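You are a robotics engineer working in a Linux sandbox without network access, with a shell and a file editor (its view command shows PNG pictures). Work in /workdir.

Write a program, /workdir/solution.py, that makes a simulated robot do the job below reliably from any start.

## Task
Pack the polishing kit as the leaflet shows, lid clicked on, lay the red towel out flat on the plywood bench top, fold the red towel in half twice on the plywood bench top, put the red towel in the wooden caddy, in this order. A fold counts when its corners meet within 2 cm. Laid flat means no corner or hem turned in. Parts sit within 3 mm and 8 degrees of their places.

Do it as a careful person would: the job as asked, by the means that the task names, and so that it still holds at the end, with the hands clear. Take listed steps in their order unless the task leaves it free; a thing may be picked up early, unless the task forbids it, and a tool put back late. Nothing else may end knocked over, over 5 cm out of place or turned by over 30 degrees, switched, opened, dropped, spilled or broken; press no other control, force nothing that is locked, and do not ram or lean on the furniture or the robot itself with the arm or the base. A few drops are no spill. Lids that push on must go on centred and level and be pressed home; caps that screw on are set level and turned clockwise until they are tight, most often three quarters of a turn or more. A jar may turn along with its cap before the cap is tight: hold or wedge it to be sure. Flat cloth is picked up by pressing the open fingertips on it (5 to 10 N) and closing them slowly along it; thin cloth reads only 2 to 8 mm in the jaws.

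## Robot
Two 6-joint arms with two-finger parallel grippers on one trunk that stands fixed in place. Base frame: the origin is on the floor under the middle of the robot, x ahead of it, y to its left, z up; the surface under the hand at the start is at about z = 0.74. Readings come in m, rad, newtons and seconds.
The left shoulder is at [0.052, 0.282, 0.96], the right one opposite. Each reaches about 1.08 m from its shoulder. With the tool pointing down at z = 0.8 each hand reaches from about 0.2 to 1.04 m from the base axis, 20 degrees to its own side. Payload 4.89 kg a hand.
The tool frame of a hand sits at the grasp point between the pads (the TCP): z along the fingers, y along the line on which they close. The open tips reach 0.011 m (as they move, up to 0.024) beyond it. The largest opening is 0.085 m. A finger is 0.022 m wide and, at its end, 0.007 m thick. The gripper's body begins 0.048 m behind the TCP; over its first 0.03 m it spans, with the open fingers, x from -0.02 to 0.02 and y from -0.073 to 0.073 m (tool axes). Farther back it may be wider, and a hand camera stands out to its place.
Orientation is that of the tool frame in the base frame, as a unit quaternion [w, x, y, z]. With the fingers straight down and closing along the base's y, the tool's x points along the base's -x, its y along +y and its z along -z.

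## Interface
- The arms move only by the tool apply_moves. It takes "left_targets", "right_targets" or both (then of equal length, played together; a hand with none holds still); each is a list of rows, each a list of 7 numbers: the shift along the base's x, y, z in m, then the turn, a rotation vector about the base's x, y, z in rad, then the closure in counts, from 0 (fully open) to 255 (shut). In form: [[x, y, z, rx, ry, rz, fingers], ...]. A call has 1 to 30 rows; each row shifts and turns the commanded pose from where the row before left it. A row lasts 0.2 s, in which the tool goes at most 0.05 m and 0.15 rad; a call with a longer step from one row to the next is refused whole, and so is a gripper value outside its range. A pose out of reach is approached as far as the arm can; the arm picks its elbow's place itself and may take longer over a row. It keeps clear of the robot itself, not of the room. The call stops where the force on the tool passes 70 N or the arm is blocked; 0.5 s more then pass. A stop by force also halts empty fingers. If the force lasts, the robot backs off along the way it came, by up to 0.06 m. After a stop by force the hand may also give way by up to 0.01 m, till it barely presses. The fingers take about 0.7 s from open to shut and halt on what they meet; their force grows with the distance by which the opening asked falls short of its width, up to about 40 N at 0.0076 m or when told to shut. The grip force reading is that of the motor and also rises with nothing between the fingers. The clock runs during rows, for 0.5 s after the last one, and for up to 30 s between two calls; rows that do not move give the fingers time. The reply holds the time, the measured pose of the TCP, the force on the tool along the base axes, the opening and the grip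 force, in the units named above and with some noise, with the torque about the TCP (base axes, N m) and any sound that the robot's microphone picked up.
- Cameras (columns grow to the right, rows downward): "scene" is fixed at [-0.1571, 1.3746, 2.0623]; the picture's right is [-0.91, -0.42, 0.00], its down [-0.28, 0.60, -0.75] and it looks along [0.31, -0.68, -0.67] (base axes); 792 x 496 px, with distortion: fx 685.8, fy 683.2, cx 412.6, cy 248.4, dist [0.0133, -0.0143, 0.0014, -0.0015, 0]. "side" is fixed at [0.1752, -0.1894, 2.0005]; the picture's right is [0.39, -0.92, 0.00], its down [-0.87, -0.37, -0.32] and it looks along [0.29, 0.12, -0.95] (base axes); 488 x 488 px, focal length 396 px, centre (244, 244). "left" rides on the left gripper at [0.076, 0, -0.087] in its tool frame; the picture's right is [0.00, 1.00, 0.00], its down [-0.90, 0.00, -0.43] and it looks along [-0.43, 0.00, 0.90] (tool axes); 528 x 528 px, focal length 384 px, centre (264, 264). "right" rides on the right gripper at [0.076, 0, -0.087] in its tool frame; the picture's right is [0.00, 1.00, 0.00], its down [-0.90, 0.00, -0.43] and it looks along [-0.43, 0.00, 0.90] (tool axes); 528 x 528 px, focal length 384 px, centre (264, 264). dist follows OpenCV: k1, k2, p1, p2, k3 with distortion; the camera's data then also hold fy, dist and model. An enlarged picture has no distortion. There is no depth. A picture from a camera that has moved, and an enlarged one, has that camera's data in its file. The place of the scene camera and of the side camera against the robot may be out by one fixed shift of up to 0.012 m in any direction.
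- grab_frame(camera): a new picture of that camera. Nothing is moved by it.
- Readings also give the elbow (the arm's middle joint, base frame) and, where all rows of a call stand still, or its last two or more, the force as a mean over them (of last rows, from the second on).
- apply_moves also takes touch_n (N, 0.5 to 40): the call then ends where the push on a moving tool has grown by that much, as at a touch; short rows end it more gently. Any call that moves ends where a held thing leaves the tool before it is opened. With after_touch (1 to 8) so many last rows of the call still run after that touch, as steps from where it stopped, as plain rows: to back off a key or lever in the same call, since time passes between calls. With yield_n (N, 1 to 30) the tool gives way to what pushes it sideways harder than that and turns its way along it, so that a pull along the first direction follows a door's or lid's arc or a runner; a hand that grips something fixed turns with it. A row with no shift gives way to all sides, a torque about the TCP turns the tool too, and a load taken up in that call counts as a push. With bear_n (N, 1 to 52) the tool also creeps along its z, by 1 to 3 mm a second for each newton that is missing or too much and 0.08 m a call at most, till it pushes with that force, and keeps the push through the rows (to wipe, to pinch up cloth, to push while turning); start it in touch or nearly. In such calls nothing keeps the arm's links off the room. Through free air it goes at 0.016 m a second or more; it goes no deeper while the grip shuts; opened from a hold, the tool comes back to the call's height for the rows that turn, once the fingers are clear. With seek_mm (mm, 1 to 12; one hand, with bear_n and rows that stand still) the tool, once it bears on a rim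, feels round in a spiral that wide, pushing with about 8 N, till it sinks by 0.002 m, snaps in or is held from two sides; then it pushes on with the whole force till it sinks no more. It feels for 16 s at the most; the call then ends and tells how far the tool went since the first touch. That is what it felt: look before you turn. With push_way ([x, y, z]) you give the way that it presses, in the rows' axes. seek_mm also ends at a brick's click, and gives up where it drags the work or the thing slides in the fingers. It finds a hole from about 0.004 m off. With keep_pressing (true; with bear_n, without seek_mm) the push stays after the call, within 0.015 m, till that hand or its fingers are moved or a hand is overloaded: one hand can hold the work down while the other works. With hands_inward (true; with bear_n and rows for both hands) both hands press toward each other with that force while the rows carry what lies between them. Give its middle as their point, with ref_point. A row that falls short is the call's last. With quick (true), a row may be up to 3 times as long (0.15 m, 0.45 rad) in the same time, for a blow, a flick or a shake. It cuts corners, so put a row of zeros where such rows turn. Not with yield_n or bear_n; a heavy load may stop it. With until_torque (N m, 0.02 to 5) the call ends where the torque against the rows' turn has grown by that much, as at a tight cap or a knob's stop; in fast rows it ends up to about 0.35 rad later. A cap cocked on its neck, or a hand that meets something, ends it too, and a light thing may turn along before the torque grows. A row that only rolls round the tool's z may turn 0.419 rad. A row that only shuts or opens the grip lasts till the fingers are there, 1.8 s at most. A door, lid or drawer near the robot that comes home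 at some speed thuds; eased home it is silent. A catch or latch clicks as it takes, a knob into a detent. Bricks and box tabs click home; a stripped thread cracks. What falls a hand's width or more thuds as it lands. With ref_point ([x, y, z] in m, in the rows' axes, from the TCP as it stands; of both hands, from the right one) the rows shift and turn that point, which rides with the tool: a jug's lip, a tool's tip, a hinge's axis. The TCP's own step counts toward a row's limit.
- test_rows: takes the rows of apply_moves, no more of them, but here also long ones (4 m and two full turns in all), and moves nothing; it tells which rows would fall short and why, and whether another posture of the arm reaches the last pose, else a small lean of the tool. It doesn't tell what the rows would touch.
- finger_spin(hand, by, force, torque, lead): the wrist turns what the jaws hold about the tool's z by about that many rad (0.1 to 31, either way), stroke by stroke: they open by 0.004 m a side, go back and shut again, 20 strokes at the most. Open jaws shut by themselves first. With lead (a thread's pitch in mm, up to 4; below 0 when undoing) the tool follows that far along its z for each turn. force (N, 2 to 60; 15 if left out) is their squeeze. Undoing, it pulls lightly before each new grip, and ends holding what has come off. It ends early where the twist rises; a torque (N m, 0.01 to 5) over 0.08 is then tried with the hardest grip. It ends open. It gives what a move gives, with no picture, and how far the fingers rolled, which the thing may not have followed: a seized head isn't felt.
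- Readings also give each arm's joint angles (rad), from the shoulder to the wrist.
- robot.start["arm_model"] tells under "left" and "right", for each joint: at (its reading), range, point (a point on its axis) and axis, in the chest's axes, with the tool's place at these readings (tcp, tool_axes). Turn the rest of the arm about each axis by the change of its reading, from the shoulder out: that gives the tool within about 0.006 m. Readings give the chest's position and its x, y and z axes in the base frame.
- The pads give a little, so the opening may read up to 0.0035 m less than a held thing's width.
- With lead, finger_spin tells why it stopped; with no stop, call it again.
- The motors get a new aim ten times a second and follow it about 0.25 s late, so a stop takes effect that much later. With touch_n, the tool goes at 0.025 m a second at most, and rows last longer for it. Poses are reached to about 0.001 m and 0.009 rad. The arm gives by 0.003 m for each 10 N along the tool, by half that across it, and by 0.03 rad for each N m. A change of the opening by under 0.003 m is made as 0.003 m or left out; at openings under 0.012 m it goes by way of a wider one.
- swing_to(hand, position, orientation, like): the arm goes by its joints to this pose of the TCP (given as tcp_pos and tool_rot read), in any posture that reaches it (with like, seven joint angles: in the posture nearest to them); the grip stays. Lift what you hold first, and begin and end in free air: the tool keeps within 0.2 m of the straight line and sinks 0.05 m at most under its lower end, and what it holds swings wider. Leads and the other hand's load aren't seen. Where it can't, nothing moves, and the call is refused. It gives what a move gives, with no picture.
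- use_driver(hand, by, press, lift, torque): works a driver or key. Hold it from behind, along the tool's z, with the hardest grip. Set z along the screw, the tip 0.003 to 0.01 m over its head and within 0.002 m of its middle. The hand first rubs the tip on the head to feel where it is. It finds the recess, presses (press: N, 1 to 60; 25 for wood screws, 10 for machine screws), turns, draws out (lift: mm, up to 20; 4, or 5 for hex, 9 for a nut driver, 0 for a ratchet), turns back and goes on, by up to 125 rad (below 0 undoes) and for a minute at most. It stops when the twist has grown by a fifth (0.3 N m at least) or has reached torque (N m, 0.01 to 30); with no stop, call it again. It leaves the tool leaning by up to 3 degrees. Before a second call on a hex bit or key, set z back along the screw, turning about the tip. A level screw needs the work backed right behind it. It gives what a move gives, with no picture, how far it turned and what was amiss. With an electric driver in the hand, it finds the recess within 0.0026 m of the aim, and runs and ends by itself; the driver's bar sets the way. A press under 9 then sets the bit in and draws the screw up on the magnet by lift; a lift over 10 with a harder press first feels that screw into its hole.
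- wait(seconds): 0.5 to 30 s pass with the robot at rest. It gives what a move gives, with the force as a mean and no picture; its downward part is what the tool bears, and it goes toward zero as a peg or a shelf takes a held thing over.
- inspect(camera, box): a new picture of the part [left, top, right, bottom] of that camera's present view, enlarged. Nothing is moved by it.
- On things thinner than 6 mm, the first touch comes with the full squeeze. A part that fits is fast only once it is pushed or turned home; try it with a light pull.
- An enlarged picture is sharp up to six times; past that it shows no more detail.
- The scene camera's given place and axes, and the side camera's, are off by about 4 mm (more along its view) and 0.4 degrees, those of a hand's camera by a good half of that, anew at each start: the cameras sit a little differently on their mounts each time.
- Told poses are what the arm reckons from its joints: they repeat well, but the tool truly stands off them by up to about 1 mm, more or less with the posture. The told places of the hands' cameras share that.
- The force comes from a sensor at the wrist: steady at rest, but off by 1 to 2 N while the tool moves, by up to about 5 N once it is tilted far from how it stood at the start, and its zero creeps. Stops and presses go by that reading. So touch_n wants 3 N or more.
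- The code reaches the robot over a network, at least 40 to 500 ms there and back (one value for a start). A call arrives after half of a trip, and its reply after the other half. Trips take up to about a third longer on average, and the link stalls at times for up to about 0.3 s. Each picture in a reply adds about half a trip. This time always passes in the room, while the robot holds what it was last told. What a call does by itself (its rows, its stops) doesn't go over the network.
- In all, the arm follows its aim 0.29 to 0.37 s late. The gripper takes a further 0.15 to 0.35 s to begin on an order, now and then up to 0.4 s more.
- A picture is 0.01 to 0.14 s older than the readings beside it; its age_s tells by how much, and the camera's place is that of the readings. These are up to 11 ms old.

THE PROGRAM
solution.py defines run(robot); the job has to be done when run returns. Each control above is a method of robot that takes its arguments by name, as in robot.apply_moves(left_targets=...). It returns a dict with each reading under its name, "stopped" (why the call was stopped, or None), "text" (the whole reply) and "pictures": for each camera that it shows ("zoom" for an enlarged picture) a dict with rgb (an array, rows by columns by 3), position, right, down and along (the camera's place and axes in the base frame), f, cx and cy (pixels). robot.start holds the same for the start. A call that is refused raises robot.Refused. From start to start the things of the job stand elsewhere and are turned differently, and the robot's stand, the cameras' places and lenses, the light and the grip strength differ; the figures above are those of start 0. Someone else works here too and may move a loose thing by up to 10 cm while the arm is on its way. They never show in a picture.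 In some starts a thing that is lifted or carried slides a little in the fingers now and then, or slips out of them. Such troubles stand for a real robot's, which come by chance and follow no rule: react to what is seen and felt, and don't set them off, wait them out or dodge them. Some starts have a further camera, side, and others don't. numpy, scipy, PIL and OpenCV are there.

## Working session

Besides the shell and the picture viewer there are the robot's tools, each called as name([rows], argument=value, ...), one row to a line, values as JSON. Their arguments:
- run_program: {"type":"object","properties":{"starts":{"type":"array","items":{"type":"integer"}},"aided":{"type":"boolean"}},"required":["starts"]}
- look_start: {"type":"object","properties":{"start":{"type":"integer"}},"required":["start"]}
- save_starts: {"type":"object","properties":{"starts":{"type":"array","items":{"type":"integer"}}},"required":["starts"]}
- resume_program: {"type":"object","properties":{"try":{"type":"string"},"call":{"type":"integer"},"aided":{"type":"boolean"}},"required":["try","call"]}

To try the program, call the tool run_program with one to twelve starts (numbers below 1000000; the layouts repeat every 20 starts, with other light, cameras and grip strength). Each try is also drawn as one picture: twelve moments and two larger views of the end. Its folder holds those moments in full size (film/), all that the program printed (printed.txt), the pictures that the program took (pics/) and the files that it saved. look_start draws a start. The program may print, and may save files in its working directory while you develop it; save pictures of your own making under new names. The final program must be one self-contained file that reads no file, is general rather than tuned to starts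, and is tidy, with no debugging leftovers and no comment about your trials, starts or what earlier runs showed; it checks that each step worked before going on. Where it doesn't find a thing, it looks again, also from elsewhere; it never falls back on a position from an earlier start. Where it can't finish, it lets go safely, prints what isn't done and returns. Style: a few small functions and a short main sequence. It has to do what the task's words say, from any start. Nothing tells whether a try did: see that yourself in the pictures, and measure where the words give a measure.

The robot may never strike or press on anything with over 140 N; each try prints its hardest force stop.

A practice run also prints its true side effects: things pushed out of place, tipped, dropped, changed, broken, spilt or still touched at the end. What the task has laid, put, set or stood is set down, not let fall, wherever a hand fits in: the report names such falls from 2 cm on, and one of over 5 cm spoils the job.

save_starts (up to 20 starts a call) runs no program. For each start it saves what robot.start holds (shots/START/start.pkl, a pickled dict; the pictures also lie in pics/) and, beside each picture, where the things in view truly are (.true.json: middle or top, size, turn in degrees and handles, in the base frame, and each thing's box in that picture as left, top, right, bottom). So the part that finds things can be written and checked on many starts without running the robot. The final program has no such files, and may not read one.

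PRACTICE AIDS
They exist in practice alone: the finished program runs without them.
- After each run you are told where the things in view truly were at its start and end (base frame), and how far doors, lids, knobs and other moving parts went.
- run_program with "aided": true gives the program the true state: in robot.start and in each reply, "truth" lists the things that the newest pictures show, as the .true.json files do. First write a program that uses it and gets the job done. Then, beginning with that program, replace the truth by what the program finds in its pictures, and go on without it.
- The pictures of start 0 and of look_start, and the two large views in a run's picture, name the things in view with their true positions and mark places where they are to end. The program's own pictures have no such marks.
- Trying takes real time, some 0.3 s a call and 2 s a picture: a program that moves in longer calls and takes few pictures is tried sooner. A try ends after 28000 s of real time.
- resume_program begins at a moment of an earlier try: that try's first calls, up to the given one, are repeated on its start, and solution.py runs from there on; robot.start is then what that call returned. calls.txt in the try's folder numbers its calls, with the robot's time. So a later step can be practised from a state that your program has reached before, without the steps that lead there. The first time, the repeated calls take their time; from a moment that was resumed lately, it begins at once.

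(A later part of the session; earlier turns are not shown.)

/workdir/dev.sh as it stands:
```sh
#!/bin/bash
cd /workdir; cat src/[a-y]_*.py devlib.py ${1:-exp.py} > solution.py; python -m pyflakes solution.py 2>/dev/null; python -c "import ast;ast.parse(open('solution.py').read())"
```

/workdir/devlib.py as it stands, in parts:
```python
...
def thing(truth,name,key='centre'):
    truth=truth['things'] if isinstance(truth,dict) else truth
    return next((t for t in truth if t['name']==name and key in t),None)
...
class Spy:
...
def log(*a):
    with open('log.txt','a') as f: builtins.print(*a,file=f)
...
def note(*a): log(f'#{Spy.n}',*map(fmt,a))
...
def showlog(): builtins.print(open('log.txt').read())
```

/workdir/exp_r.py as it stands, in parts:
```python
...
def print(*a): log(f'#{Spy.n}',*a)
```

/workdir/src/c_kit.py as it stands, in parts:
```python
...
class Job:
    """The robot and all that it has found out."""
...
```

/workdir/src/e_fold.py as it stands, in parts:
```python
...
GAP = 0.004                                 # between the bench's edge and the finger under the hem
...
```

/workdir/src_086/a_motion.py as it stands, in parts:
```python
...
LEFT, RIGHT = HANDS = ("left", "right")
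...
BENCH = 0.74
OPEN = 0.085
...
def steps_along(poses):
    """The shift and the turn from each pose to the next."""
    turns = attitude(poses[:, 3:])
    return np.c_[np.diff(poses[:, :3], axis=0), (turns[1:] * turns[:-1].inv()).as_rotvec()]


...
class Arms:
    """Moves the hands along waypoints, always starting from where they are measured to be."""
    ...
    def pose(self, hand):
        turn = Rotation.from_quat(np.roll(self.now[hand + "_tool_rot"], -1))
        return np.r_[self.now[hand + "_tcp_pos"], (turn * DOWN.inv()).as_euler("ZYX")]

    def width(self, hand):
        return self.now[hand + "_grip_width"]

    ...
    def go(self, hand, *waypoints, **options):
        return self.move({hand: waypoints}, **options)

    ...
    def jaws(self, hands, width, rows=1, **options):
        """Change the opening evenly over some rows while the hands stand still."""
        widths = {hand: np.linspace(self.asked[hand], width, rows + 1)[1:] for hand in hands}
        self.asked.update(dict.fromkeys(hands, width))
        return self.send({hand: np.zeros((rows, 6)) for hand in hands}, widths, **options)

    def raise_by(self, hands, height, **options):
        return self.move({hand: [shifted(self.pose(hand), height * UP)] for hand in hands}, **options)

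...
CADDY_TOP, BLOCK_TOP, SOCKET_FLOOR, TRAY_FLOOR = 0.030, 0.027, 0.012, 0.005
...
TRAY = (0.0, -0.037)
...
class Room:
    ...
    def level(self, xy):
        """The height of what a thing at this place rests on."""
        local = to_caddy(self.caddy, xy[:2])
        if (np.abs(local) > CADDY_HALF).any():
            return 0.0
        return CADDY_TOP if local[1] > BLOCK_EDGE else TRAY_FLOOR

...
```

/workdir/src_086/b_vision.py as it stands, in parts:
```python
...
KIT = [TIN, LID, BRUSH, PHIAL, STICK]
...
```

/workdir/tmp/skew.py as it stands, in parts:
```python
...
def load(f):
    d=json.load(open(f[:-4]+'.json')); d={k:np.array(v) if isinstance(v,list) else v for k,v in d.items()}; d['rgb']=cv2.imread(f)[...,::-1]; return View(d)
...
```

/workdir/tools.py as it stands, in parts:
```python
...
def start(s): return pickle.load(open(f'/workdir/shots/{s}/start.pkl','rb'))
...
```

resume_program(try="085_start27", call=118, aided=true)

```text
start 27: the program ran to its end; ended at 686 s after 174 calls; force stops 0; side effects: none; picture: runs/089_start27/film.png
truly, at the start (base frame, m): wooden caddy middle [0.691, -0.268, 0.755], turned -91.0 degrees; wax tin middle [0.771, -0.012, 0.755], turned 172.0 degrees; round waxing brush middle [0.864, -0.079, 0.776], turned -67.0 degrees; phial of polish middle [0.599, -0.038, 0.776], turned 176.0 degrees; carnauba stick middle [0.666, -0.062, 0.765], turned 42.0 degrees; tin lid middle [0.766, -0.098, 0.745], turned 88.0 degrees; red towel middle [0.695, 0.205, 0.744], its own corners [[0.653, 0.179, 0.742], [0.539, 0.035, 0.741], [0.698, 0.246, 0.742], [0.861, 0.365, 0.741]], 68% lying open; plywood bench top top [0.84, 0.015, 0.74], turned -90.0 degrees; wooden caddy top [0.654, -0.268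, 0.745], turned -91.0 degrees
truly, at the end (base frame, m): wooden caddy middle [0.692, -0.268, 0.755], turned -91.0 degrees; wax tin middle [0.806, -0.194, 0.767], turned -176.0 degrees; round waxing brush middle [0.805, -0.256, 0.788], turned 13.0 degrees; phial of polish middle [0.803, -0.311, 0.788], turned -105.0 degrees; carnauba stick middle [0.802, -0.359, 0.777], turned -42.0 degrees; tin lid middle [0.806, -0.194, 0.779], turned -67.0 degrees; red towel middle [0.695, 0.205, 0.744], its own corners [[0.653, 0.179, 0.742], [0.539, 0.035, 0.741], [0.698, 0.246, 0.742], [0.861, 0.365, 0.741]], 68% lying open; plywood bench top top [0.84, 0.015, 0.74], turned -90.0 degrees; wooden caddy top [0.655, -0.268, 0.745], turned -91.0 degrees; leaflet middle [1.058, -0.077, 0.873], turned -92.0 degrees
#24 inhand tin lid 0.788 [ 1.  -3.6 -0. ] true [-0.5  0.  -0.3] [10.]
#25 down tin lid 0.008
#26 seek tin lid [0.1 0.6 7.4]
#26 Trying again: the tin lid does not go in
#31 aside [-0.1 -0.1 -0.3] [ 0.76 -0.01  0.76  0.   -0.    0.  ]
#51 aside [0.1 0.  1.2] [ 0.74  0.01  0.77 -0.4  -0.82  0.  ]
#68 inhand tin lid 0.878 [ 1.  -3.4  0. ] true [-2.1  0.3  0.4] [11.]
#69 down tin lid 0.008
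#70 ! apply_moves stopped in row 2 (right hand): it sank and bears again, or is held from two sides; the commanded pose is now the measured
#70 seek tin lid [-0.4  2.9  0.2]
#95 inhand brush 0.493 [-3.5 -1.6  0. ] true [-1.6  0.2 -0.4] [73.]
#96 down brush 0.011
#97 ! apply_moves stopped in row 2 (right hand): it sank and bears again, or is held from two sides; the commanded pose is now the measured
#97 seek brush [-1.3  0.1 -0.3]
#118 down phial 0.013
#119 ! apply_moves stopped in row 2 (right hand): it sank and bears again, or is held from two sides; the commanded pose is now the measured
#119 seek phial [-3.2 -0.1  0.2]
#141 inhand wax stick 0.725 [-1.2 -3.2 -0. ] true [-2.1 -0.3  0.1] [51.]
#141 Trying again: the caddy has moved
#143 aside [-0.   0.3 -0. ] [ 0.76 -0.05  0.79  0.   -0.    0.  ]
#165 inhand wax stick 0.930 [-0.5 -5.  -0. ] true [-2.6  0.3 -1.1] [50.]
#166 down wax stick 0.013
#167 ! apply_moves stopped in row 2 (right hand): it sank and bears again, or is held from two sides; the commanded pose is now the measured
#167 seek wax stick [ 4.8  1.4 -0.5]
```

resume_program(try="085_start28", call=237, aided=true)

```text
start 28: the program ran to its end; ended at 618 s after 78 calls; force stops 0; side effects: none; picture: runs/090_start28/film.png
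truly, at the start (base frame, m): wooden caddy middle [0.721, -0.292, 0.755], turned 104.0 degrees; wax tin middle [0.878, -0.03, 0.755], turned -172.0 degrees; round waxing brush middle [0.534, -0.042, 0.776], turned -161.0 degrees; phial of polish middle [0.717, 0.006, 0.776], turned 72.0 degrees; carnauba stick middle [0.634, -0.023, 0.765], turned -69.0 degrees; tin lid middle [0.731, -0.092, 0.745], turned 98.0 degrees; red towel middle [0.719, 0.257, 0.744], its own corners [[0.676, 0.234, 0.742], [0.555, 0.096, 0.741], [0.725, 0.299, 0.742], [0.893, 0.409, 0.741]], 67% lying open; plywood bench top top [0.84, 0.015, 0.74], turned -90.0 degrees; wooden caddy top [0.757, -0.283, 0.745], turned 104.0 degrees
truly, at the end (base frame, m): wooden caddy middle [0.719, -0.29, 0.755], turned 104.0 degrees; wax tin middle [0.63, -0.392, 0.767], turned -107.0 degrees; round waxing brush middle [0.614, -0.331, 0.788], turned 164.0 degrees; phial of polish middle [0.6, -0.278, 0.788], turned -72.0 degrees; carnauba stick middle [0.589, -0.231, 0.777], turned -137.0 degrees; tin lid middle [0.63, -0.392, 0.779], turned -133.0 degrees; red towel middle [0.719, 0.257, 0.744], its own corners [[0.676, 0.234, 0.742], [0.555, 0.096, 0.741], [0.725, 0.299, 0.742], [0.893, 0.409, 0.741]], 67% lying open; plywood bench top top [0.84, 0.015, 0.74], turned -90.0 degrees; wooden caddy top [0.755, -0.281, 0.745], turned 104.0 degrees
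#8 stand phial [ 0.69 -0.05  0.75] [-0.63 -0.78  0.  ] 0.010 0.006
#23 aside [-1.  -0.5 -3.3] [ 0.75 -0.08  0.79 -0.8   1.07  0.  ]
#43 inhand phial 0.584 [ 0.6 -1.8  0. ] true [ 2.6  0.2 -0.3] [72.]
#70 inhand wax stick 0.908 [ 1.3 -1.8 -0. ] true [ 1.8  0.3 -0.9] [50.]
```

```bash
cd /workdir; cat > exp_light.py <<'E'
DROPS=2
def mark(job): job.ref=(np.zeros((4,3)),[0,1,2,3])
def rel(tag,job): pass
def snap(job): pass
real_carry=carry; TODROP=[]
def carry(job,goal):
    part=job.grip.part
    if part not in TODROP or job.room.level(goal)<BLOCK_TOP: return real_carry(job,goal)
    TODROP.remove(part); arms=job.arms; go=arms.go
    def cut(hand,*w,**o):
        k=int(RNG.integers(2,len(w))); w=w[:k+2]; wd=arms.asked[RIGHT]; op=arms.width(RIGHT)+0.008
        go(hand,*w,step=o['step'],width=[wd if i<k-2 else op for i in range(len(w))],rest=2); job.grip=None
        note('DROP',part,k,len(w)); return False
    arms.go=cut
    try: real_carry(job,goal)
    finally: del arms.go
def begin(job):
    tr=job.robot.start.get('truth'); b=thing(tr,'plywood bench top','top') if tr else None
    job.true_front=b['top'][0]-0.35 if b else 0
main=run
def run(robot):
    import re
    global RNG
    RNG=np.random.default_rng(int(robot.start['right_tcp_pos'][0]*1e4)+int(robot.start['pictures']['right']['rgb'].sum()))
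    TODROP.extend(KIT[i] for i in RNG.choice(5,DROPS,p=[.3,.34,.12,.12,.12]))
    main(Spy(robot))
    L=open('log.txt').read().split('\n')
    builtins.print('spreads',sum('spread' in l for l in L),'slides',sum(' slid open' in l for l in L),'gaps',*[re.search(r'(FOLDS \d|TRAY)',l).group()[-1]+':'+re.search(r'GAP (\d+)',l).group(1) for l in L if re.search('(FOLDS [12]|TRAY).*GAP',l)])
E
./dev.sh exp_light.py
```

```text
(no output)
```

run_program(starts=[112,103,104,119,114,115,113,109,118,105,100,101], aided=true)

```text
start 112: the program ran to its end; ended at 722 s after 340 calls; force stops 0; side effects: none; picture: runs/091_start112/film.png
truly, at the start (base frame, m): wooden caddy middle [0.763, -0.422, 0.755], turned -11.0 degrees; wax tin middle [0.854, -0.156, 0.755], turned 84.0 degrees; round waxing brush middle [0.613, -0.146, 0.776], turned -63.0 degrees; phial of polish middle [0.722, -0.199, 0.776], turned -74.0 degrees; carnauba stick middle [0.787, -0.037, 0.765], turned 78.0 degrees; tin lid middle [0.703, -0.064, 0.745], turned -180.0 degrees; red towel middle [0.733, 0.164, 0.744], its own corners [[0.695, 0.133, 0.742], [0.604, -0.027, 0.741], [0.73, 0.206, 0.742], [0.874, 0.348, 0.741]], 68% lying open; plywood bench top top [0.84, -0.035, 0.74], turned -90.0 degrees; wooden caddy top [0.756, -0.458, 0.745], turned -11.0 degrees
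truly, at the end (base frame, m): wooden caddy middle [0.763, -0.42, 0.755], turned -11.0 degrees; wax tin middle [0.71, -0.295, 0.767], turned 45.0 degrees; round waxing brush middle [0.771, -0.307, 0.788], turned -63.0 degrees; phial of polish middle [0.825, -0.318, 0.788], turned -75.0 degrees; carnauba stick middle [0.872, -0.328, 0.777], turned -35.0 degrees; tin lid middle [0.71, -0.295, 0.779], turned 179.0 degrees; red towel middle [0.746, -0.449, 0.75], its own corners [[0.661, -0.514, 0.753], [0.661, -0.511, 0.75], [0.659, -0.52, 0.746], [0.67, -0.517, 0.754]], 26% lying open; plywood bench top top [0.84, -0.035, 0.74], turned -90.0 degrees; wooden caddy top [0.755, -0.456, 0.745], turned -11.0 degrees
#22 Trying again: the wax tin slipped out
#139 Trying again: the wax stick slipped out
spreads 5 slides 3 gaps 1:7 1:7 2:12 2:12 2:11 Y:11

start 103: the program ran to its end; ended at 706 s after 346 calls; force stops 0; side effects: none; picture: runs/091_start103/film.png
truly, at the start (base frame, m): wooden caddy middle [0.713, -0.333, 0.755], turned 12.0 degrees; wax tin middle [0.852, -0.061, 0.755], turned -25.0 degrees; round waxing brush middle [0.646, -0.088, 0.776], turned -176.0 degrees; phial of polish middle [0.817, 0.087, 0.776], turned -41.0 degrees; carnauba stick middle [0.542, -0.001, 0.765], turned 26.0 degrees; tin lid middle [0.728, -0.029, 0.745], turned 57.0 degrees; red towel middle [0.667, 0.217, 0.744], its own corners [[0.629, 0.185, 0.742], [0.538, 0.026, 0.741], [0.664, 0.259, 0.742], [0.807, 0.401, 0.741]], 68% lying open; plywood bench top top [0.84, 0.015, 0.74], turned -90.0 degrees; wooden caddy top [0.721, -0.369, 0.745], turned 12.0 degrees
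truly, at the end (base frame, m): wooden caddy middle [0.712, -0.331, 0.755], turned 12.0 degrees; wax tin middle [0.614, -0.237, 0.767], turned -122.0 degrees; round waxing brush middle [0.675, -0.225, 0.788], turned -176.0 degrees; phial of polish middle [0.729, -0.213, 0.788], turned -30.0 degrees; carnauba stick middle [0.776, -0.203, 0.777], turned 32.0 degrees; tin lid middle [0.614, -0.237, 0.779], turned 56.0 degrees; red towel middle [0.719, -0.367, 0.748], its own corners [[0.627, -0.307, 0.749], [0.629, -0.304, 0.748], [0.631, -0.304, 0.746], [0.628, -0.311, 0.751]], 26% lying open; plywood bench top top [0.84, 0.015, 0.74], turned -90.0 degrees; wooden caddy top [0.719, -0.368, 0.745], turned 12.0 degrees
#24 Trying again: the wax tin slipped out
#141 Trying again: the wax stick slipped out
spreads 7 slides 3 gaps 1:3 1:3 2:7 2:8 2:8 Y:7

start 104: the program ran to its end; ended at 723 s after 319 calls; force stops 0; side effects: none; picture: runs/091_start104/film.png
truly, at the start (base frame, m): wooden caddy middle [0.716, -0.373, 0.755], turned -19.0 degrees; wax tin middle [0.83, 0.025, 0.755], turned 1.0 degrees; round waxing brush middle [0.836, -0.128, 0.776], turned 125.0 degrees; phial of polish middle [0.553, -0.058, 0.776], turned 73.0 degrees; carnauba stick middle [0.531, -0.13, 0.765], turned -7.0 degrees; tin lid middle [0.749, -0.127, 0.745], turned -69.0 degrees; red towel middle [0.682, 0.221, 0.744], its own corners [[0.639, 0.197, 0.742], [0.52, 0.057, 0.741], [0.687, 0.262, 0.742], [0.854, 0.375, 0.741]], 68% lying open; plywood bench top top [0.84, 0.015, 0.74], turned -90.0 degrees; wooden caddy top [0.704, -0.408, 0.745], turned -19.0 degrees
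truly, at the end (base frame, m): wooden caddy middle [0.715, -0.373, 0.755], turned -19.0 degrees; wax tin middle [0.679, -0.242, 0.767], turned 2.0 degrees; round waxing brush middle [0.738, -0.262, 0.788], turned 124.0 degrees; phial of polish middle [0.79, -0.281, 0.788], turned 62.0 degrees; carnauba stick middle [0.836, -0.296, 0.777], turned -18.0 degrees; tin lid middle [0.679, -0.242, 0.779], turned -140.0 degrees; red towel middle [0.702, -0.409, 0.749], its own corners [[0.602, -0.453, 0.751], [0.602, -0.453, 0.748], [0.601, -0.45, 0.746], [0.606, -0.455, 0.757]], 26% lying open; plywood bench top top [0.84, 0.015, 0.74], turned -90.0 degrees; wooden caddy top [0.703, -0.408, 0.745], turned -19.0 degrees
#25 Trying again: the wax tin slipped out
#63 Trying again: the tin lid slipped out
spreads 6 slides 2 gaps 1:6 1:6 2:11 2:10 2:11 Y:7

start 119: the program ran to its end; ended at 720 s after 353 calls; force stops 0; side effects: none; picture: runs/091_start119/film.png
truly, at the start (base frame, m): wooden caddy middle [0.667, -0.377, 0.755], turned 23.0 degrees; wax tin middle [0.714, 0.014, 0.755], turned -94.0 degrees; round waxing brush middle [0.522, -0.031, 0.776], turned -92.0 degrees; phial of polish middle [0.481, -0.14, 0.776], turned 170.0 degrees; carnauba stick middle [0.776, -0.119, 0.765], turned -22.0 degrees; tin lid middle [0.812, -0.054, 0.745], turned 85.0 degrees; red towel middle [0.653, 0.262, 0.744], its own corners [[0.607, 0.244, 0.742], [0.471, 0.121, 0.741], [0.663, 0.303, 0.742], [0.843, 0.394, 0.741]], 68% lying open; plywood bench top top [0.79, 0.015, 0.74], turned -90.0 degrees; wooden caddy top [0.681, -0.411, 0.745], turned 23.0 degrees
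truly, at the end (base frame, m): wooden caddy middle [0.667, -0.376, 0.755], turned 23.0 degrees; wax tin middle [0.553, -0.303, 0.767], turned -93.0 degrees; round waxing brush middle [0.61, -0.279, 0.788], turned -80.0 degrees; phial of polish middle [0.661, -0.257, 0.788], turned -179.0 degrees; carnauba stick middle [0.705, -0.238, 0.777], turned -27.0 degrees; tin lid middle [0.553, -0.303, 0.779], turned 120.0 degrees; red towel middle [0.681, -0.407, 0.748], its own corners [[0.577, -0.369, 0.749], [0.583, -0.369, 0.747], [0.583, -0.367, 0.746], [0.582, -0.37, 0.752]], 26% lying open; plywood bench top top [0.79, 0.015, 0.74], turned -90.0 degrees; wooden caddy top [0.681, -0.411, 0.745], turned 23.0 degrees
#47 Trying again: the tin lid slipped out
#154 Trying again: the wax stick slipped out
spreads 5 slides 3 gaps 1:7 1:7 2:10 2:9 2:9 Y:6

start 114: the program ran to its end; ended at 695 s after 365 calls; force stops 0; side effects: none; picture: runs/091_start114/film.png
truly, at the start (base frame, m): wooden caddy middle [0.575, -0.339, 0.755], turned -116.0 degrees; wax tin middle [0.695, -0.104, 0.755], turned 71.0 degrees; round waxing brush middle [0.612, 0.008, 0.776], turned -165.0 degrees; phial of polish middle [0.433, -0.056, 0.776], turned 111.0 degrees; carnauba stick middle [0.388, 0.11, 0.765], turned 179.0 degrees; tin lid middle [0.568, -0.09, 0.745], turned -49.0 degrees; red towel middle [0.577, 0.262, 0.744], its own corners [[0.533, 0.242, 0.742], [0.403, 0.112, 0.741], [0.586, 0.303, 0.742], [0.761, 0.402, 0.741]], 68% lying open; plywood bench top top [0.69, 0.015, 0.74], turned -90.0 degrees; wooden caddy top [0.542, -0.323, 0.745], turned -116.0 degrees; leaflet middle [0.893, -0.035, 0.873], turned -91.0 degrees
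truly, at the end (base frame, m): wooden caddy middle [0.575, -0.339, 0.755], turned -116.0 degrees; wax tin middle [0.71, -0.32, 0.767], turned 70.0 degrees; round waxing brush middle [0.682, -0.377, 0.788], turned -119.0 degrees; phial of polish middle [0.656, -0.426, 0.788], turned 168.0 degrees; carnauba stick middle [0.635, -0.468, 0.777], turned -113.0 degrees; tin lid middle [0.71, -0.32, 0.779], turned -49.0 degrees; red towel middle [0.543, -0.317, 0.753], its own corners [[0.643, -0.3, 0.749], [0.645, -0.302, 0.748], [0.648, -0.298, 0.746], [0.643, -0.286, 0.751]], 25% lying open; plywood bench top top [0.69, 0.015, 0.74], turned -90.0 degrees; wooden caddy top [0.542, -0.323, 0.745], turned -116.0 degrees
#24 Trying again: the wax tin slipped out
#64 Trying again: the tin lid slipped out
spreads 8 slides 2 gaps 1:8 1:9 2:11 2:11 2:11 Y:16

start 115: the program ran to its end; ended at 516 s after 367 calls; force stops 2, the hardest at 453 N; side effects: none; picture: runs/091_start115/film.png
truly, at the start (base frame, m): wooden caddy middle [0.723, -0.358, 0.755], turned -103.0 degrees; wax tin middle [0.846, -0.157, 0.755], turned 164.0 degrees; round waxing brush middle [0.76, -0.032, 0.776], turned 125.0 degrees; phial of polish middle [0.642, -0.089, 0.776], turned 41.0 degrees; carnauba stick middle [0.584, -0.157, 0.765], turned 52.0 degrees; tin lid middle [0.749, -0.114, 0.745], turned -14.0 degrees; red towel middle [0.735, 0.186, 0.744], its own corners [[0.7, 0.151, 0.742], [0.624, -0.017, 0.741], [0.728, 0.227, 0.742], [0.857, 0.381, 0.741]], 68% lying open; plywood bench top top [0.84, -0.035, 0.74], turned -90.0 degrees; wooden caddy top [0.687, -0.35, 0.745], turned -103.0 degrees
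truly, at the end (base frame, m): wooden caddy middle [0.723, -0.358, 0.755], turned -103.0 degrees; wax tin middle [0.85, -0.308, 0.767], turned 165.0 degrees; round waxing brush middle [0.836, -0.37, 0.788], turned -166.0 degrees; phial of polish middle [0.823, -0.424, 0.788], turned 112.0 degrees; carnauba stick middle [0.861, -0.243, 0.751], turned 122.0 degrees; tin lid middle [0.85, -0.308, 0.779], turned -59.0 degrees; red towel middle [0.735, 0.186, 0.744], its own corners [[0.7, 0.151, 0.742], [0.624, -0.017, 0.741], [0.728, 0.227, 0.742], [0.857, 0.381, 0.741]], 68% lying open; plywood bench top top [0.84, -0.035, 0.74], turned -90.0 degrees; wooden caddy top [0.687, -0.35, 0.745], turned -103.0 degrees; leaflet middle [1.059, -0.222, 0.873], turned -86.0 degrees
#121 Trying again: the wax stick slipped out
#140 Trying again: the wax stick slipped out
#172 Trying again: cannot see the caddy
#184 Trying again: cannot see the caddy
#196 Trying again: cannot see the caddy
#208 Trying again: cannot see the caddy
#220 Trying again: cannot see the caddy
#232 Trying again: cannot see the caddy
#244 Trying again: cannot see the caddy
#256 Trying again: cannot see the caddy
#268 Trying again: cannot see the caddy
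#280 Trying again: cannot see the caddy
#292 Trying again: cannot see the caddy
#304 Trying again: cannot see the caddy
#316 Trying again: cannot see the caddy
#328 Trying again: cannot see the caddy
#340 Trying again: cannot see the caddy
#352 Trying again: cannot see the caddy
#364 Trying again: cannot see the caddy
#366 Stopped: the wax stick is not in its place. Not done: pack the kit; lay the towel flat; fold the towel twice; put the towel in the caddy
spreads 0 slides 0 gaps

start 113: the program ran to its end; ended at 740 s after 330 calls; force stops 0; side effects: none; picture: runs/091_start113/film.png
truly, at the start (base frame, m): wooden caddy middle [0.678, -0.313, 0.755], turned -90.0 degrees; wax tin middle [0.824, -0.116, 0.755], turned -46.0 degrees; round waxing brush middle [0.561, -0.14, 0.776], turned -112.0 degrees; phial of polish middle [0.627, -0.086, 0.776], turned 107.0 degrees; carnauba stick middle [0.667, -0.155, 0.765], turned 68.0 degrees; tin lid middle [0.721, -0.086, 0.745], turned 87.0 degrees; red towel middle [0.69, 0.194, 0.744], its own corners [[0.659, 0.155, 0.742], [0.603, -0.02, 0.741], [0.678, 0.234, 0.742], [0.789, 0.402, 0.741]], 68% lying open; plywood bench top top [0.84, -0.035, 0.74], turned -90.0 degrees; wooden caddy top [0.641, -0.313, 0.745], turned -90.0 degrees
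truly, at the end (base frame, m): wooden caddy middle [0.639, -0.362, 0.755], turned -92.0 degrees; wax tin middle [0.753, -0.288, 0.767], turned -1.0 degrees; round waxing brush middle [0.751, -0.351, 0.788], turned 168.0 degrees; phial of polish middle [0.749, -0.406, 0.788], turned 27.0 degrees; carnauba stick middle [0.747, -0.454, 0.777], turned -24.0 degrees; tin lid middle [0.753, -0.288, 0.779], turned 88.0 degrees; red towel middle [0.601, -0.358, 0.749], its own corners [[0.683, -0.287, 0.75], [0.683, -0.291, 0.748], [0.684, -0.281, 0.746], [0.674, -0.281, 0.751]], 26% lying open; plywood bench top top [0.84, -0.035, 0.74], turned -90.0 degrees; wooden caddy top [0.602, -0.361, 0.745], turned -92.0 degrees
#24 Trying again: the wax tin slipped out
#74 Trying again: the wax tin slipped out
spreads 3 slides 2 gaps 1:9 1:9 2:11 2:12 2:11 Y:13

start 109: the program ran to its end; ended at 708 s after 338 calls; force stops 0; side effects: none; picture: runs/091_start109/film.png
truly, at the start (base frame, m): wooden caddy middle [0.823, -0.503, 0.755], turned 8.0 degrees; wax tin middle [0.898, -0.14, 0.755], turned 18.0 degrees; round waxing brush middle [0.986, -0.274, 0.776], turned -80.0 degrees; phial of polish middle [0.831, -0.218, 0.776], turned -137.0 degrees; carnauba stick middle [0.74, -0.26, 0.765], turned 18.0 degrees; tin lid middle [0.795, -0.093, 0.745], turned -3.0 degrees; red towel middle [0.753, 0.137, 0.744], its own corners [[0.709, 0.116, 0.742], [0.581, -0.015, 0.741], [0.761, 0.178, 0.742], [0.935, 0.279, 0.741]], 68% lying open; plywood bench top top [0.89, -0.085, 0.74], turned -90.0 degrees; wooden caddy top [0.828, -0.54, 0.745], turned 8.0 degrees
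truly, at the end (base frame, m): wooden caddy middle [0.824, -0.503, 0.755], turned 8.0 degrees; wax tin middle [0.733, -0.402, 0.767], turned -87.0 degrees; round waxing brush middle [0.794, -0.394, 0.788], turned -80.0 degrees; phial of polish middle [0.849, -0.387, 0.788], turned -136.0 degrees; carnauba stick middle [0.896, -0.38, 0.777], turned 18.0 degrees; tin lid middle [0.733, -0.402, 0.78], turned -1.0 degrees; red towel middle [0.844, -0.537, 0.749], its own corners [[0.92, -0.615, 0.75], [0.923, -0.611, 0.748], [0.922, -0.611, 0.746], [0.92, -0.608, 0.754]], 25% lying open; plywood bench top top [0.89, -0.085, 0.74], turned -90.0 degrees; wooden caddy top [0.828, -0.54, 0.745], turned 8.0 degrees
#22 Trying again: the wax tin slipped out
#100 Trying again: the tin lid slipped out
spreads 4 slides 3 gaps 1:3 1:3 2:8 2:8 2:8 Y:7

start 118: the program ran to its end; ended at 808 s after 394 calls; force stops 0; side effects: none; picture: runs/091_start118/film.png
truly, at the start (base frame, m): wooden caddy middle [0.805, -0.443, 0.755], turned 3.0 degrees; wax tin middle [0.924, -0.167, 0.755], turned 14.0 degrees; round waxing brush middle [0.576, 0.003, 0.777], turned 155.0 degrees; phial of polish middle [0.798, -0.087, 0.776], turned -38.0 degrees; carnauba stick middle [0.703, -0.177, 0.765], turned 173.0 degrees; tin lid middle [0.823, -0.211, 0.745], turned -101.0 degrees; red towel middle [0.753, 0.157, 0.744], its own corners [[0.71, 0.135, 0.742], [0.585, -0.003, 0.741], [0.759, 0.199, 0.742], [0.929, 0.307, 0.741]], 67% lying open; plywood bench top top [0.89, -0.085, 0.74], turned -90.0 degrees; wooden caddy top [0.807, -0.48, 0.745], turned 3.0 degrees
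truly, at the end (base frame, m): wooden caddy middle [0.805, -0.443, 0.755], turned 3.0 degrees; wax tin middle [0.723, -0.335, 0.767], turned 17.0 degrees; round waxing brush middle [0.785, -0.331, 0.788], turned 167.0 degrees; phial of polish middle [0.84, -0.328, 0.788], turned -139.0 degrees; carnauba stick middle [0.888, -0.326, 0.777], turned -152.0 degrees; tin lid middle [0.723, -0.335, 0.779], turned -147.0 degrees; red towel middle [0.803, -0.483, 0.749], its own corners [[0.73, -0.563, 0.752], [0.729, -0.56, 0.749], [0.728, -0.567, 0.746], [0.736, -0.563, 0.754]], 26% lying open; plywood bench top top [0.89, -0.085, 0.74], turned -90.0 degrees; wooden caddy top [0.808, -0.479, 0.745], turned 3.0 degrees
#25 Trying again: the wax tin slipped out
#108 Trying again: the brush is not where it was
#114 Trying again: the brush is not where it was
#155 Trying again: the phial slipped out
spreads 5 slides 3 gaps 1:5 1:5 2:12 2:12 2:11 Y:8

start 105: the program ran to its end; ended at 867 s after 375 calls; force stops 0; side effects: none; picture: runs/091_start105/film.png
truly, at the start (base frame, m): wooden caddy middle [0.76, -0.482, 0.755], turned 88.0 degrees; wax tin middle [0.897, -0.293, 0.755], turned 105.0 degrees; round waxing brush middle [0.717, -0.243, 0.776], turned -179.0 degrees; phial of polish middle [0.826, -0.1, 0.776], turned -154.0 degrees; carnauba stick middle [0.705, -0.17, 0.765], turned -142.0 degrees; tin lid middle [0.851, -0.202, 0.745], turned -47.0 degrees; red towel middle [0.768, 0.096, 0.744], its own corners [[0.722, 0.077, 0.742], [0.589, -0.05, 0.741], [0.777, 0.136, 0.742], [0.955, 0.231, 0.741]], 68% lying open; plywood bench top top [0.89, -0.135, 0.74], turned -90.0 degrees; wooden caddy top [0.797, -0.483, 0.745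], turned 88.0 degrees
truly, at the end (base frame, m): wooden caddy middle [0.758, -0.48, 0.755], turned 87.0 degrees; wax tin middle [0.642, -0.55, 0.767], turned 14.0 degrees; round waxing brush middle [0.645, -0.487, 0.788], turned 124.0 degrees; phial of polish middle [0.649, -0.432, 0.788], turned -139.0 degrees; carnauba stick middle [0.651, -0.384, 0.777], turned -28.0 degrees; tin lid middle [0.642, -0.55, 0.779], turned -153.0 degrees; red towel middle [0.794, -0.491, 0.749], its own corners [[0.709, -0.554, 0.754], [0.709, -0.554, 0.752], [0.706, -0.554, 0.752], [0.715, -0.553, 0.756]], 26% lying open; plywood bench top top [0.89, -0.135, 0.74], turned -90.0 degrees; wooden caddy top [0.795, -0.482, 0.745], turned 87.0 degrees
#32 Trying again: the wax tin does not sit in its place
#95 Trying again: the tin lid slipped out
#162 Trying again: the phial slipped out
spreads 4 slides 3 gaps 1:3 1:2 2:7 2:8 2:8 Y:9

start 100: the program ran to its end; ended at 795 s after 367 calls; force stops 0; side effects: none; picture: runs/091_start100/film.png
truly, at the start (base frame, m): wooden caddy middle [0.595, -0.325, 0.755], turned -96.0 degrees; wax tin middle [0.707, -0.134, 0.755], turned -45.0 degrees; round waxing brush middle [0.563, -0.151, 0.776], turned -95.0 degrees; phial of polish middle [0.395, -0.145, 0.776], turned -19.0 degrees; carnauba stick middle [0.437, -0.082, 0.765], turned 133.0 degrees; tin lid middle [0.604, -0.01, 0.745], turned 83.0 degrees; red towel middle [0.523, 0.196, 0.744], its own corners [[0.484, 0.166, 0.742], [0.386, 0.011, 0.741], [0.522, 0.238, 0.742], [0.672, 0.373, 0.741]], 68% lying open; plywood bench top top [0.69, 0.015, 0.74], turned -90.0 degrees; wooden caddy top [0.558, -0.321, 0.745], turned -96.0 degrees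; leaflet middle [0.907, -0.102, 0.873], turned -88.0 degrees
truly, at the end (base frame, m): wooden caddy middle [0.596, -0.321, 0.755], turned -97.0 degrees; wax tin middle [0.716, -0.258, 0.767], turned -46.0 degrees; round waxing brush middle [0.709, -0.321, 0.788], turned -133.0 degrees; phial of polish middle [0.702, -0.375, 0.788], turned 62.0 degrees; carnauba stick middle [0.696, -0.422, 0.777], turned -146.0 degrees; tin lid middle [0.716, -0.258, 0.779], turned 84.0 degrees; red towel middle [0.558, -0.315, 0.749], its own corners [[0.648, -0.257, 0.749], [0.649, -0.262, 0.748], [0.652, -0.249, 0.746], [0.64, -0.246, 0.751]], 27% lying open; plywood bench top top [0.69, 0.015, 0.74], turned -90.0 degrees; wooden caddy top [0.559, -0.317, 0.745], turned -97.0 degrees
#52 Trying again: the tin lid slipped out
#99 Trying again: the brush slipped out
spreads 4 slides 2 gaps 1:10 1:10 2:16 2:16 2:17 Y:18

start 101: the program ran to its end; ended at 772 s after 348 calls; force stops 0; side effects: none; picture: runs/091_start101/film.png
truly, at the start (base frame, m): wooden caddy middle [0.749, -0.358, 0.755], turned -2.0 degrees; wax tin middle [0.777, -0.127, 0.755], turned -88.0 degrees; round waxing brush middle [0.739, -0.043, 0.776], turned 24.0 degrees; phial of polish middle [0.56, -0.261, 0.776], turned -47.0 degrees; carnauba stick middle [0.521, -0.15, 0.765], turned 50.0 degrees; tin lid middle [0.668, -0.132, 0.745], turned -139.0 degrees; red towel middle [0.634, 0.195, 0.744], its own corners [[0.594, 0.166, 0.742], [0.493, 0.013, 0.741], [0.634, 0.237, 0.742], [0.787, 0.369, 0.741]], 68% lying open; plywood bench top top [0.79, -0.035, 0.74], turned -90.0 degrees; wooden caddy top [0.748, -0.395, 0.745], turned -2.0 degrees; leaflet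 middle [1.002, -0.188, 0.873], turned -87.0 degrees
truly, at the end (base frame, m): wooden caddy middle [0.749, -0.358, 0.755], turned -2.0 degrees; wax tin middle [0.676, -0.243, 0.767], turned -143.0 degrees; round waxing brush middle [0.738, -0.245, 0.788], turned 24.0 degrees; phial of polish middle [0.793, -0.246, 0.788], turned -47.0 degrees; carnauba stick middle [0.841, -0.248, 0.777], turned 51.0 degrees; tin lid middle [0.676, -0.243, 0.779], turned 86.0 degrees; red towel middle [0.748, -0.397, 0.748], its own corners [[0.666, -0.468, 0.749], [0.662, -0.468, 0.748], [0.663, -0.467, 0.746], [0.67, -0.468, 0.753]], 26% lying open; plywood bench top top [0.79, -0.035, 0.74], turned -90.0 degrees; wooden caddy top [0.748, -0.395, 0.745], turned -2.0 degrees
#25 Trying again: the wax tin slipped out
#68 Trying again: the tin lid slipped out
spreads 4 slides 3 gaps 1:4 1:4 2:7 2:8 2:7 Y:8
```

```bash
cd /workdir && sed -n '/#12[01] /,/#184/p' runs/091_start115/log.txt | cut -c1-260; sed -n 138,165p runs/091_start115/calls.txt | tr '\n' ';'; echo; echo; sed -n '1,/#100/p' runs/091_start113/log.txt | cut -c1-200
```

```text
#121 DROP wax stick 13 15
#121 Trying again: the wax stick slipped out
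#129 track wax stick 0.934 [ 0.6  0.3 -0. ]
#131 track wax stick 0.943 [ 0.5 -0.   0. ]
#137 track wax stick 0.958 [ 0.5  0.1 -0. ]
#140 DROP wax stick 15 17
#140 Trying again: the wax stick slipped out
#144 stand wax stick [ 0.77 -0.43  0.76] [-0.97  0.24  0.  ] 0.008 0.008
#146 track wax stick 0.945 [-0.2  1.7  0. ]
#148 track wax stick 0.946 [ 0.4 -0.3  0. ]
#160 aside [-0.2 -0.3 -0.4] [ 0.72 -0.13  0.77  2.2   1.07  0.  ]
#163 ! apply_moves stopped in row 2 (right hand): the force on the tool passed its limit at 453 N (the readings are from after the stop); the commanded pose is now the measured one []
#163 travel []
#165 ! apply_moves stopped in row 2 (right hand): the force on the tool passed its limit at 73 N (the readings are from after the stop); the commanded pose is now the measured one []
#165 travel ['right hand out of reach, approached as far as the arm can: row 1 (row 1: joint 5 at its end (1 is at the shoulder); short by 0.032 m and 0.0 rad)']
#167 travel ['right hand out of reach, approached as far as the arm can: row 1 (row 1: joint 5 at its end (1 is at the shoulder); short by 0.027 m and 0.0 rad)']
#169 travel ['right hand out of reach, approached as far as the arm can: row 1 (row 1: joint 5 at its end (1 is at the shoulder); short by 0.027 m and 0.0 rad)']
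#171 travel ['right hand out of reach, approached as far as the arm can: row 1 (row 1: joint 5 at its end (1 is at the shoulder); short by 0.027 m and 0.0 rad)']
#172 Trying again: cannot see the caddy
#175 travel ['right hand out of reach, approached as far as the arm can: row 1 (row 1: joint 5 at its end (1 is at the shoulder); short by 0.027 m and 0.0 rad)']
#177 travel ['right hand out of reach, approached as far as the arm can: row 1 (row 1: joint 5 at its end (1 is at the shoulder); short by 0.027 m and 0.0 rad)']
#179 travel ['right hand out of reach, approached as far as the arm can: row 1 (row 1: joint 5 at its end (1 is at the shoulder); short by 0.027 m and 0.0 rad)']
#181 travel ['right hand out of reach, approached as far as the arm can: row 1 (row 1: joint 5 at its end (1 is at the shoulder); short by 0.027 m and 0.0 rad)']
#183 travel ['right hand out of reach, approached as far as the arm can: row 1 (row 1: joint 5 at its end (1 is at the shoulder); short by 0.027 m and 0.0 rad)']
#184 Trying again: cannot see the caddy
138 266.0 s apply_moves;139 267.5 s apply_moves;140 272.1 s apply_moves;141 273.7 s apply_moves;142 274.6 s apply_moves;143 279.9 s apply_moves;144 280.0 s grab_frame;145 284.4 s apply_moves;146 284.5 s grab_frame;147 286.4 s apply_moves;148 286.6 s grab_frame;149 288.6 s apply_moves;150 291.8 s apply_moves;151 292.9 s apply_moves;152 294.1 s apply_moves;153 295.8 s apply_moves;154 297.7 s apply_moves;155 304.6 s apply_moves;156 307.1 s apply_moves;157 308.2 s apply_moves;158 309.4 s apply_moves;159 310.5 s apply_moves;160 314.0 s apply_moves;161 315.9 s apply_moves;162 317.6 s apply_moves;163 320.3 s apply_moves;164 320.9 s grab_frame;165 323.0 s apply_moves;

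#14 track wax tin 0.906 [-0.8 -1.8 -0. ]
#16 track wax tin 0.905 [-0.1 -0.2  0. ]
#21 track wax tin 0.889 [-0.6 -0.2 -0. ]
#24 DROP wax tin 10 11
#24 Trying again: the wax tin slipped out
#28 stand wax tin [ 0.79 -0.13  0.77] [ 0.97 -0.25  0.  ] -0.121 0.020
#30 track wax tin 0.566 [-0.9 -0.6  0. ]
#32 track wax tin 0.543 [-0.3  0.   0. ]
#40 aside [-0.3  0.4  0.5] [ 0.73 -0.17  0.77 -1.   -0.    0.  ]
#44 stand wax tin [ 0.73 -0.16  0.77] [ 0.58 -0.82  0.  ] 0.010 0.020
#46 track wax tin 0.782 [-1.9  0.1  0. ]
#48 track wax tin 0.794 [ 0.5 -0.4  0. ]
#55 aside [ 0.4  0.3 -0.8] [ 0.74 -0.16  0.76  1.4   1.07  0.  ]
#63 track wax tin 0.906 [-0.6 -1.1 -0. ]
#65 track wax tin 0.903 [-0.1 -0.5  0. ]
#71 track wax tin 0.884 [-0.4 -0.3 -0. ]
#74 DROP wax tin 3 5
#74 Trying again: the wax tin slipped out
#82 track wax tin 0.914 [-0.4 -1.1 -0. ]
#84 track wax tin 0.915 [-0.3  0.1  0. ]
#90 track wax tin 0.902 [-0.5  0.2 -0. ]
#106 track tin lid 0.886 [-0.7 -0.2  0. ]
#108 track tin lid 0.893 [ 0.2 -0.2 -0. ]
#111 track tin lid 0.870 [-1.1 -0.5  0. ]
#115 inhand tin lid 0.814 [ 1.7  0.3 -0. ] true [-2.1  0.7  1.3] [11.]
#121 ! apply_moves None ['heard: snap']
#128 track brush 0.668 [-0.4 -1.5  0. ]
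#130 track brush 0.657 [-0.4 -0.4  0. ]
#133 track brush 0.524 [-0.3 -0.6  0. ]
#152 track phial 0.635 [-0.5 -2.3  0. ]
#154 track phial 0.672 [-0.5  0.1  0. ]
#160 track phial 0.643 [-0.7 -0.4  0. ]
#179 track wax stick 0.918 [-0.8 -1.5  0. ]
#181 track wax stick 0.918 [-0.8 -0.1 -0. ]
#184 track wax stick 0.873 [-2.1 -0.4  0. ]
#191 inhand wax stick 0.860 [ 2.9 -1.  -0.6] true [-1.8  0.5  0.1] [51.]
#202 spread open 0.680 top 25 box 441x217 fill 0.730 area 0.661 GAP 81 [[-19, -79]]
#207 pinch [8.1 2.3]
#219 spread open 0.390 top 30 box 403x196 fill 0.491 area 0.365 diag 229 446
#228 spread open 0.990 top 7 box 327x325 fill 0.966 area 0.967 diag 465 461
#231 FOLDS 0 open 0.990 top 7 box 323x321 fill 0.966 area 0.949 diag 465 461
#238 slid open 1.000 top 5 box 328x324 fill 0.956 area 0.958 diag 463 463
#238 overhang [16.4 19.8] true [  17.   12. -100. -100.]
#241 fold -0.300 0.900 (0, 0)
#244 near 0.909 [-4.  -8.5]
#245 near 0.899 [-6.1  0.1]
#246 front [1. 1.]
#252 corner 0.905 [ 3.4 -6.3]
#253 corner 0.915 [1.5 5.7]
#253 true [ 5.4 -5.8] [2.8 7. ]
#261 FOLDS 1 open 0.500 top 14 box 330x160 fill 0.960 area 0.477 GAP 9 [[-9, -1], [-8, 1]]
#268 FOLDS 1 open 0.510 top 14 box 328x162 fill 0.956 area 0.479 GAP 9 [[-1, -8], [-1, -9]]
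#275 slid open 0.510 top 14 box 333x163 fill 0.946 area 0.486 GAP 9 [[0, -9], [-1, -9]]
#275 overhang [19.3 18.4] true [  15.   14. -100. -100.]
#276 fold -0.300 1.000 (-0.3, -0.3)
#279 near 0.814 [-6.6  3.1]
#280 near 0.864 [-4.1 -0.4]
#281 front [1. 1.]
#287 corner 0.672 [-1.  -2.1]
#288 corner 0.918 [-0.4 -0.5]
#288 true [  2.3 158. ] [-39.6  -1.3]
#296 FOLDS 2 open 0.270 top 26 box 169x164 fill 0.950 area 0.249 GAP 11 [[0, -9], [2, -4], [-3, 2]]
#304 FOLDS 2 open 0.260 top 26 box 166x164 fill 0.967 area 0.249 GAP 12 [[7, 6], [2, 3], [1, -5]]
#304 diamond [113.8  -0.5] [1.   0.03]
#311 FOLDS 2 open 0.270 top 26 box 168x164 fill 0.963 area 0.251 GAP 11 [[6, 6], [1, 4], [0, -4]]
#311 diamond [0.9 2.9] [ 1.   -0.01]
#315 stow 0.010 [0.73 0.68] [-0.82  0.   -0.3 ] 0.900
#317 front [1. 1.]
#329 TRAY open 0.260 top 32 box 170x168 fill 0.938 area 0.253 GAP 13 [[-1, -10], [-1, -6], [-10, 0]]
#329 [-75.1  40. ]
```

View /workdir/runs/091_start115/film.png

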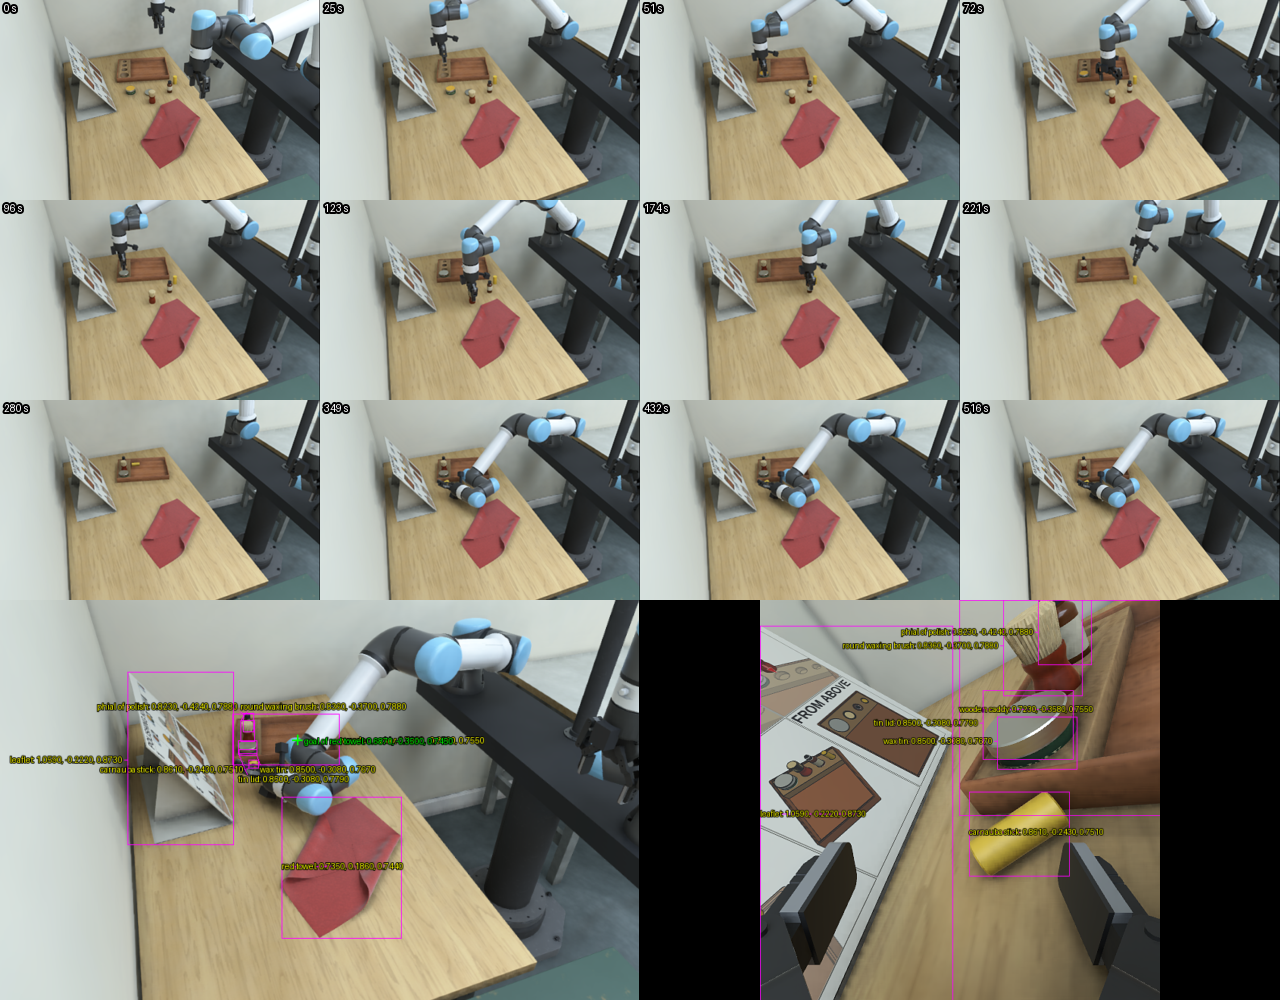

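```bash
cd /workdir && python - <<'E'
import pickle
s=pickle.load(open('shots/0/start.pkl','rb'))
m=s['arm_model']['right']
print(m if not isinstance(m,dict) else {k:v for k,v in m.items()})
E
cat > exp_r.py <<'E'
def begin(job): pass
def run(robot):
    job=Job(Spy(robot)); job.robot.start=job.robot.wait(seconds=0.5); arms=job.arms=Arms(job.robot)
    def J(t): log(t,arms.pose(RIGHT).round(3),np.array(arms.now['right_joint angles']),arms.now['stopped'],[l[:200] for l in arms.now['text'].splitlines() if 'short' in l],round(arms.now['time'],1))
    J('start')
    arms.jaws([RIGHT], min(OPEN, arms.width(RIGHT) + 0.012), rows=3)
    arms.raise_by([RIGHT], max(0, BENCH + 0.125 - arms.pose(RIGHT)[2]), step=0.02); J('raised')
    goal=np.array([0.49+0.15,-0.3,1.2,0.3,-0.05,0]); p=arms.pose(RIGHT)
    st=steps_along(np.linspace(p,goal,24)); log(job.robot.test_rows(right_targets=np.c_[st,np.zeros(len(st))].tolist())['text'])
    for q in np.linspace(p,goal,60)[1:9]:
        arms.go(RIGHT,q); J('step')
    showlog()
E
./dev.sh exp_r.py
```

```text
{'at': [-0.05166, 0.21886, 0.0, 1.57795, 1.79734, 1.57062, -0.05184], 'range': [[-2.96706, 2.96706], [-1.65806, 1.95477], [0.0, 0.0], [0.03491, 2.86234], [-1.15192, 4.76475], [-2.96706, 2.96706], [-3.05433, 3.05433]], 'point': [[0.06, -0.42, 0.0], [0.0671, -0.2822, 0.0], [0.0671, -0.2822, 0.0], [0.1525, -0.4178, 0.4149], [0.534, -0.4375, 0.327], [0.5406, -0.3107, 0.327], [0.6405, -0.3158, 0.227]], 'axis': [[0.0, 0.0, 1.0], [0.0516, 0.9987, 0.0], [0.0, 0.0, 0.0], [0.0516, 0.9987, 0.0], [-0.0516, -0.9987, 0.0], [-0.9987, 0.0516, -0.0005], [0.0005, 0.0002, -1.0]], 'slides': [False, False, False, False, False, False, False], 'tcp': [0.6406, -0.3158, 0.085], 'tool_axes': [[-1.0, -0.0002, -0.0005], [-0.0002, 1.0, 0.0002], [0.0005, 0.0002, -1.0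]]}
```

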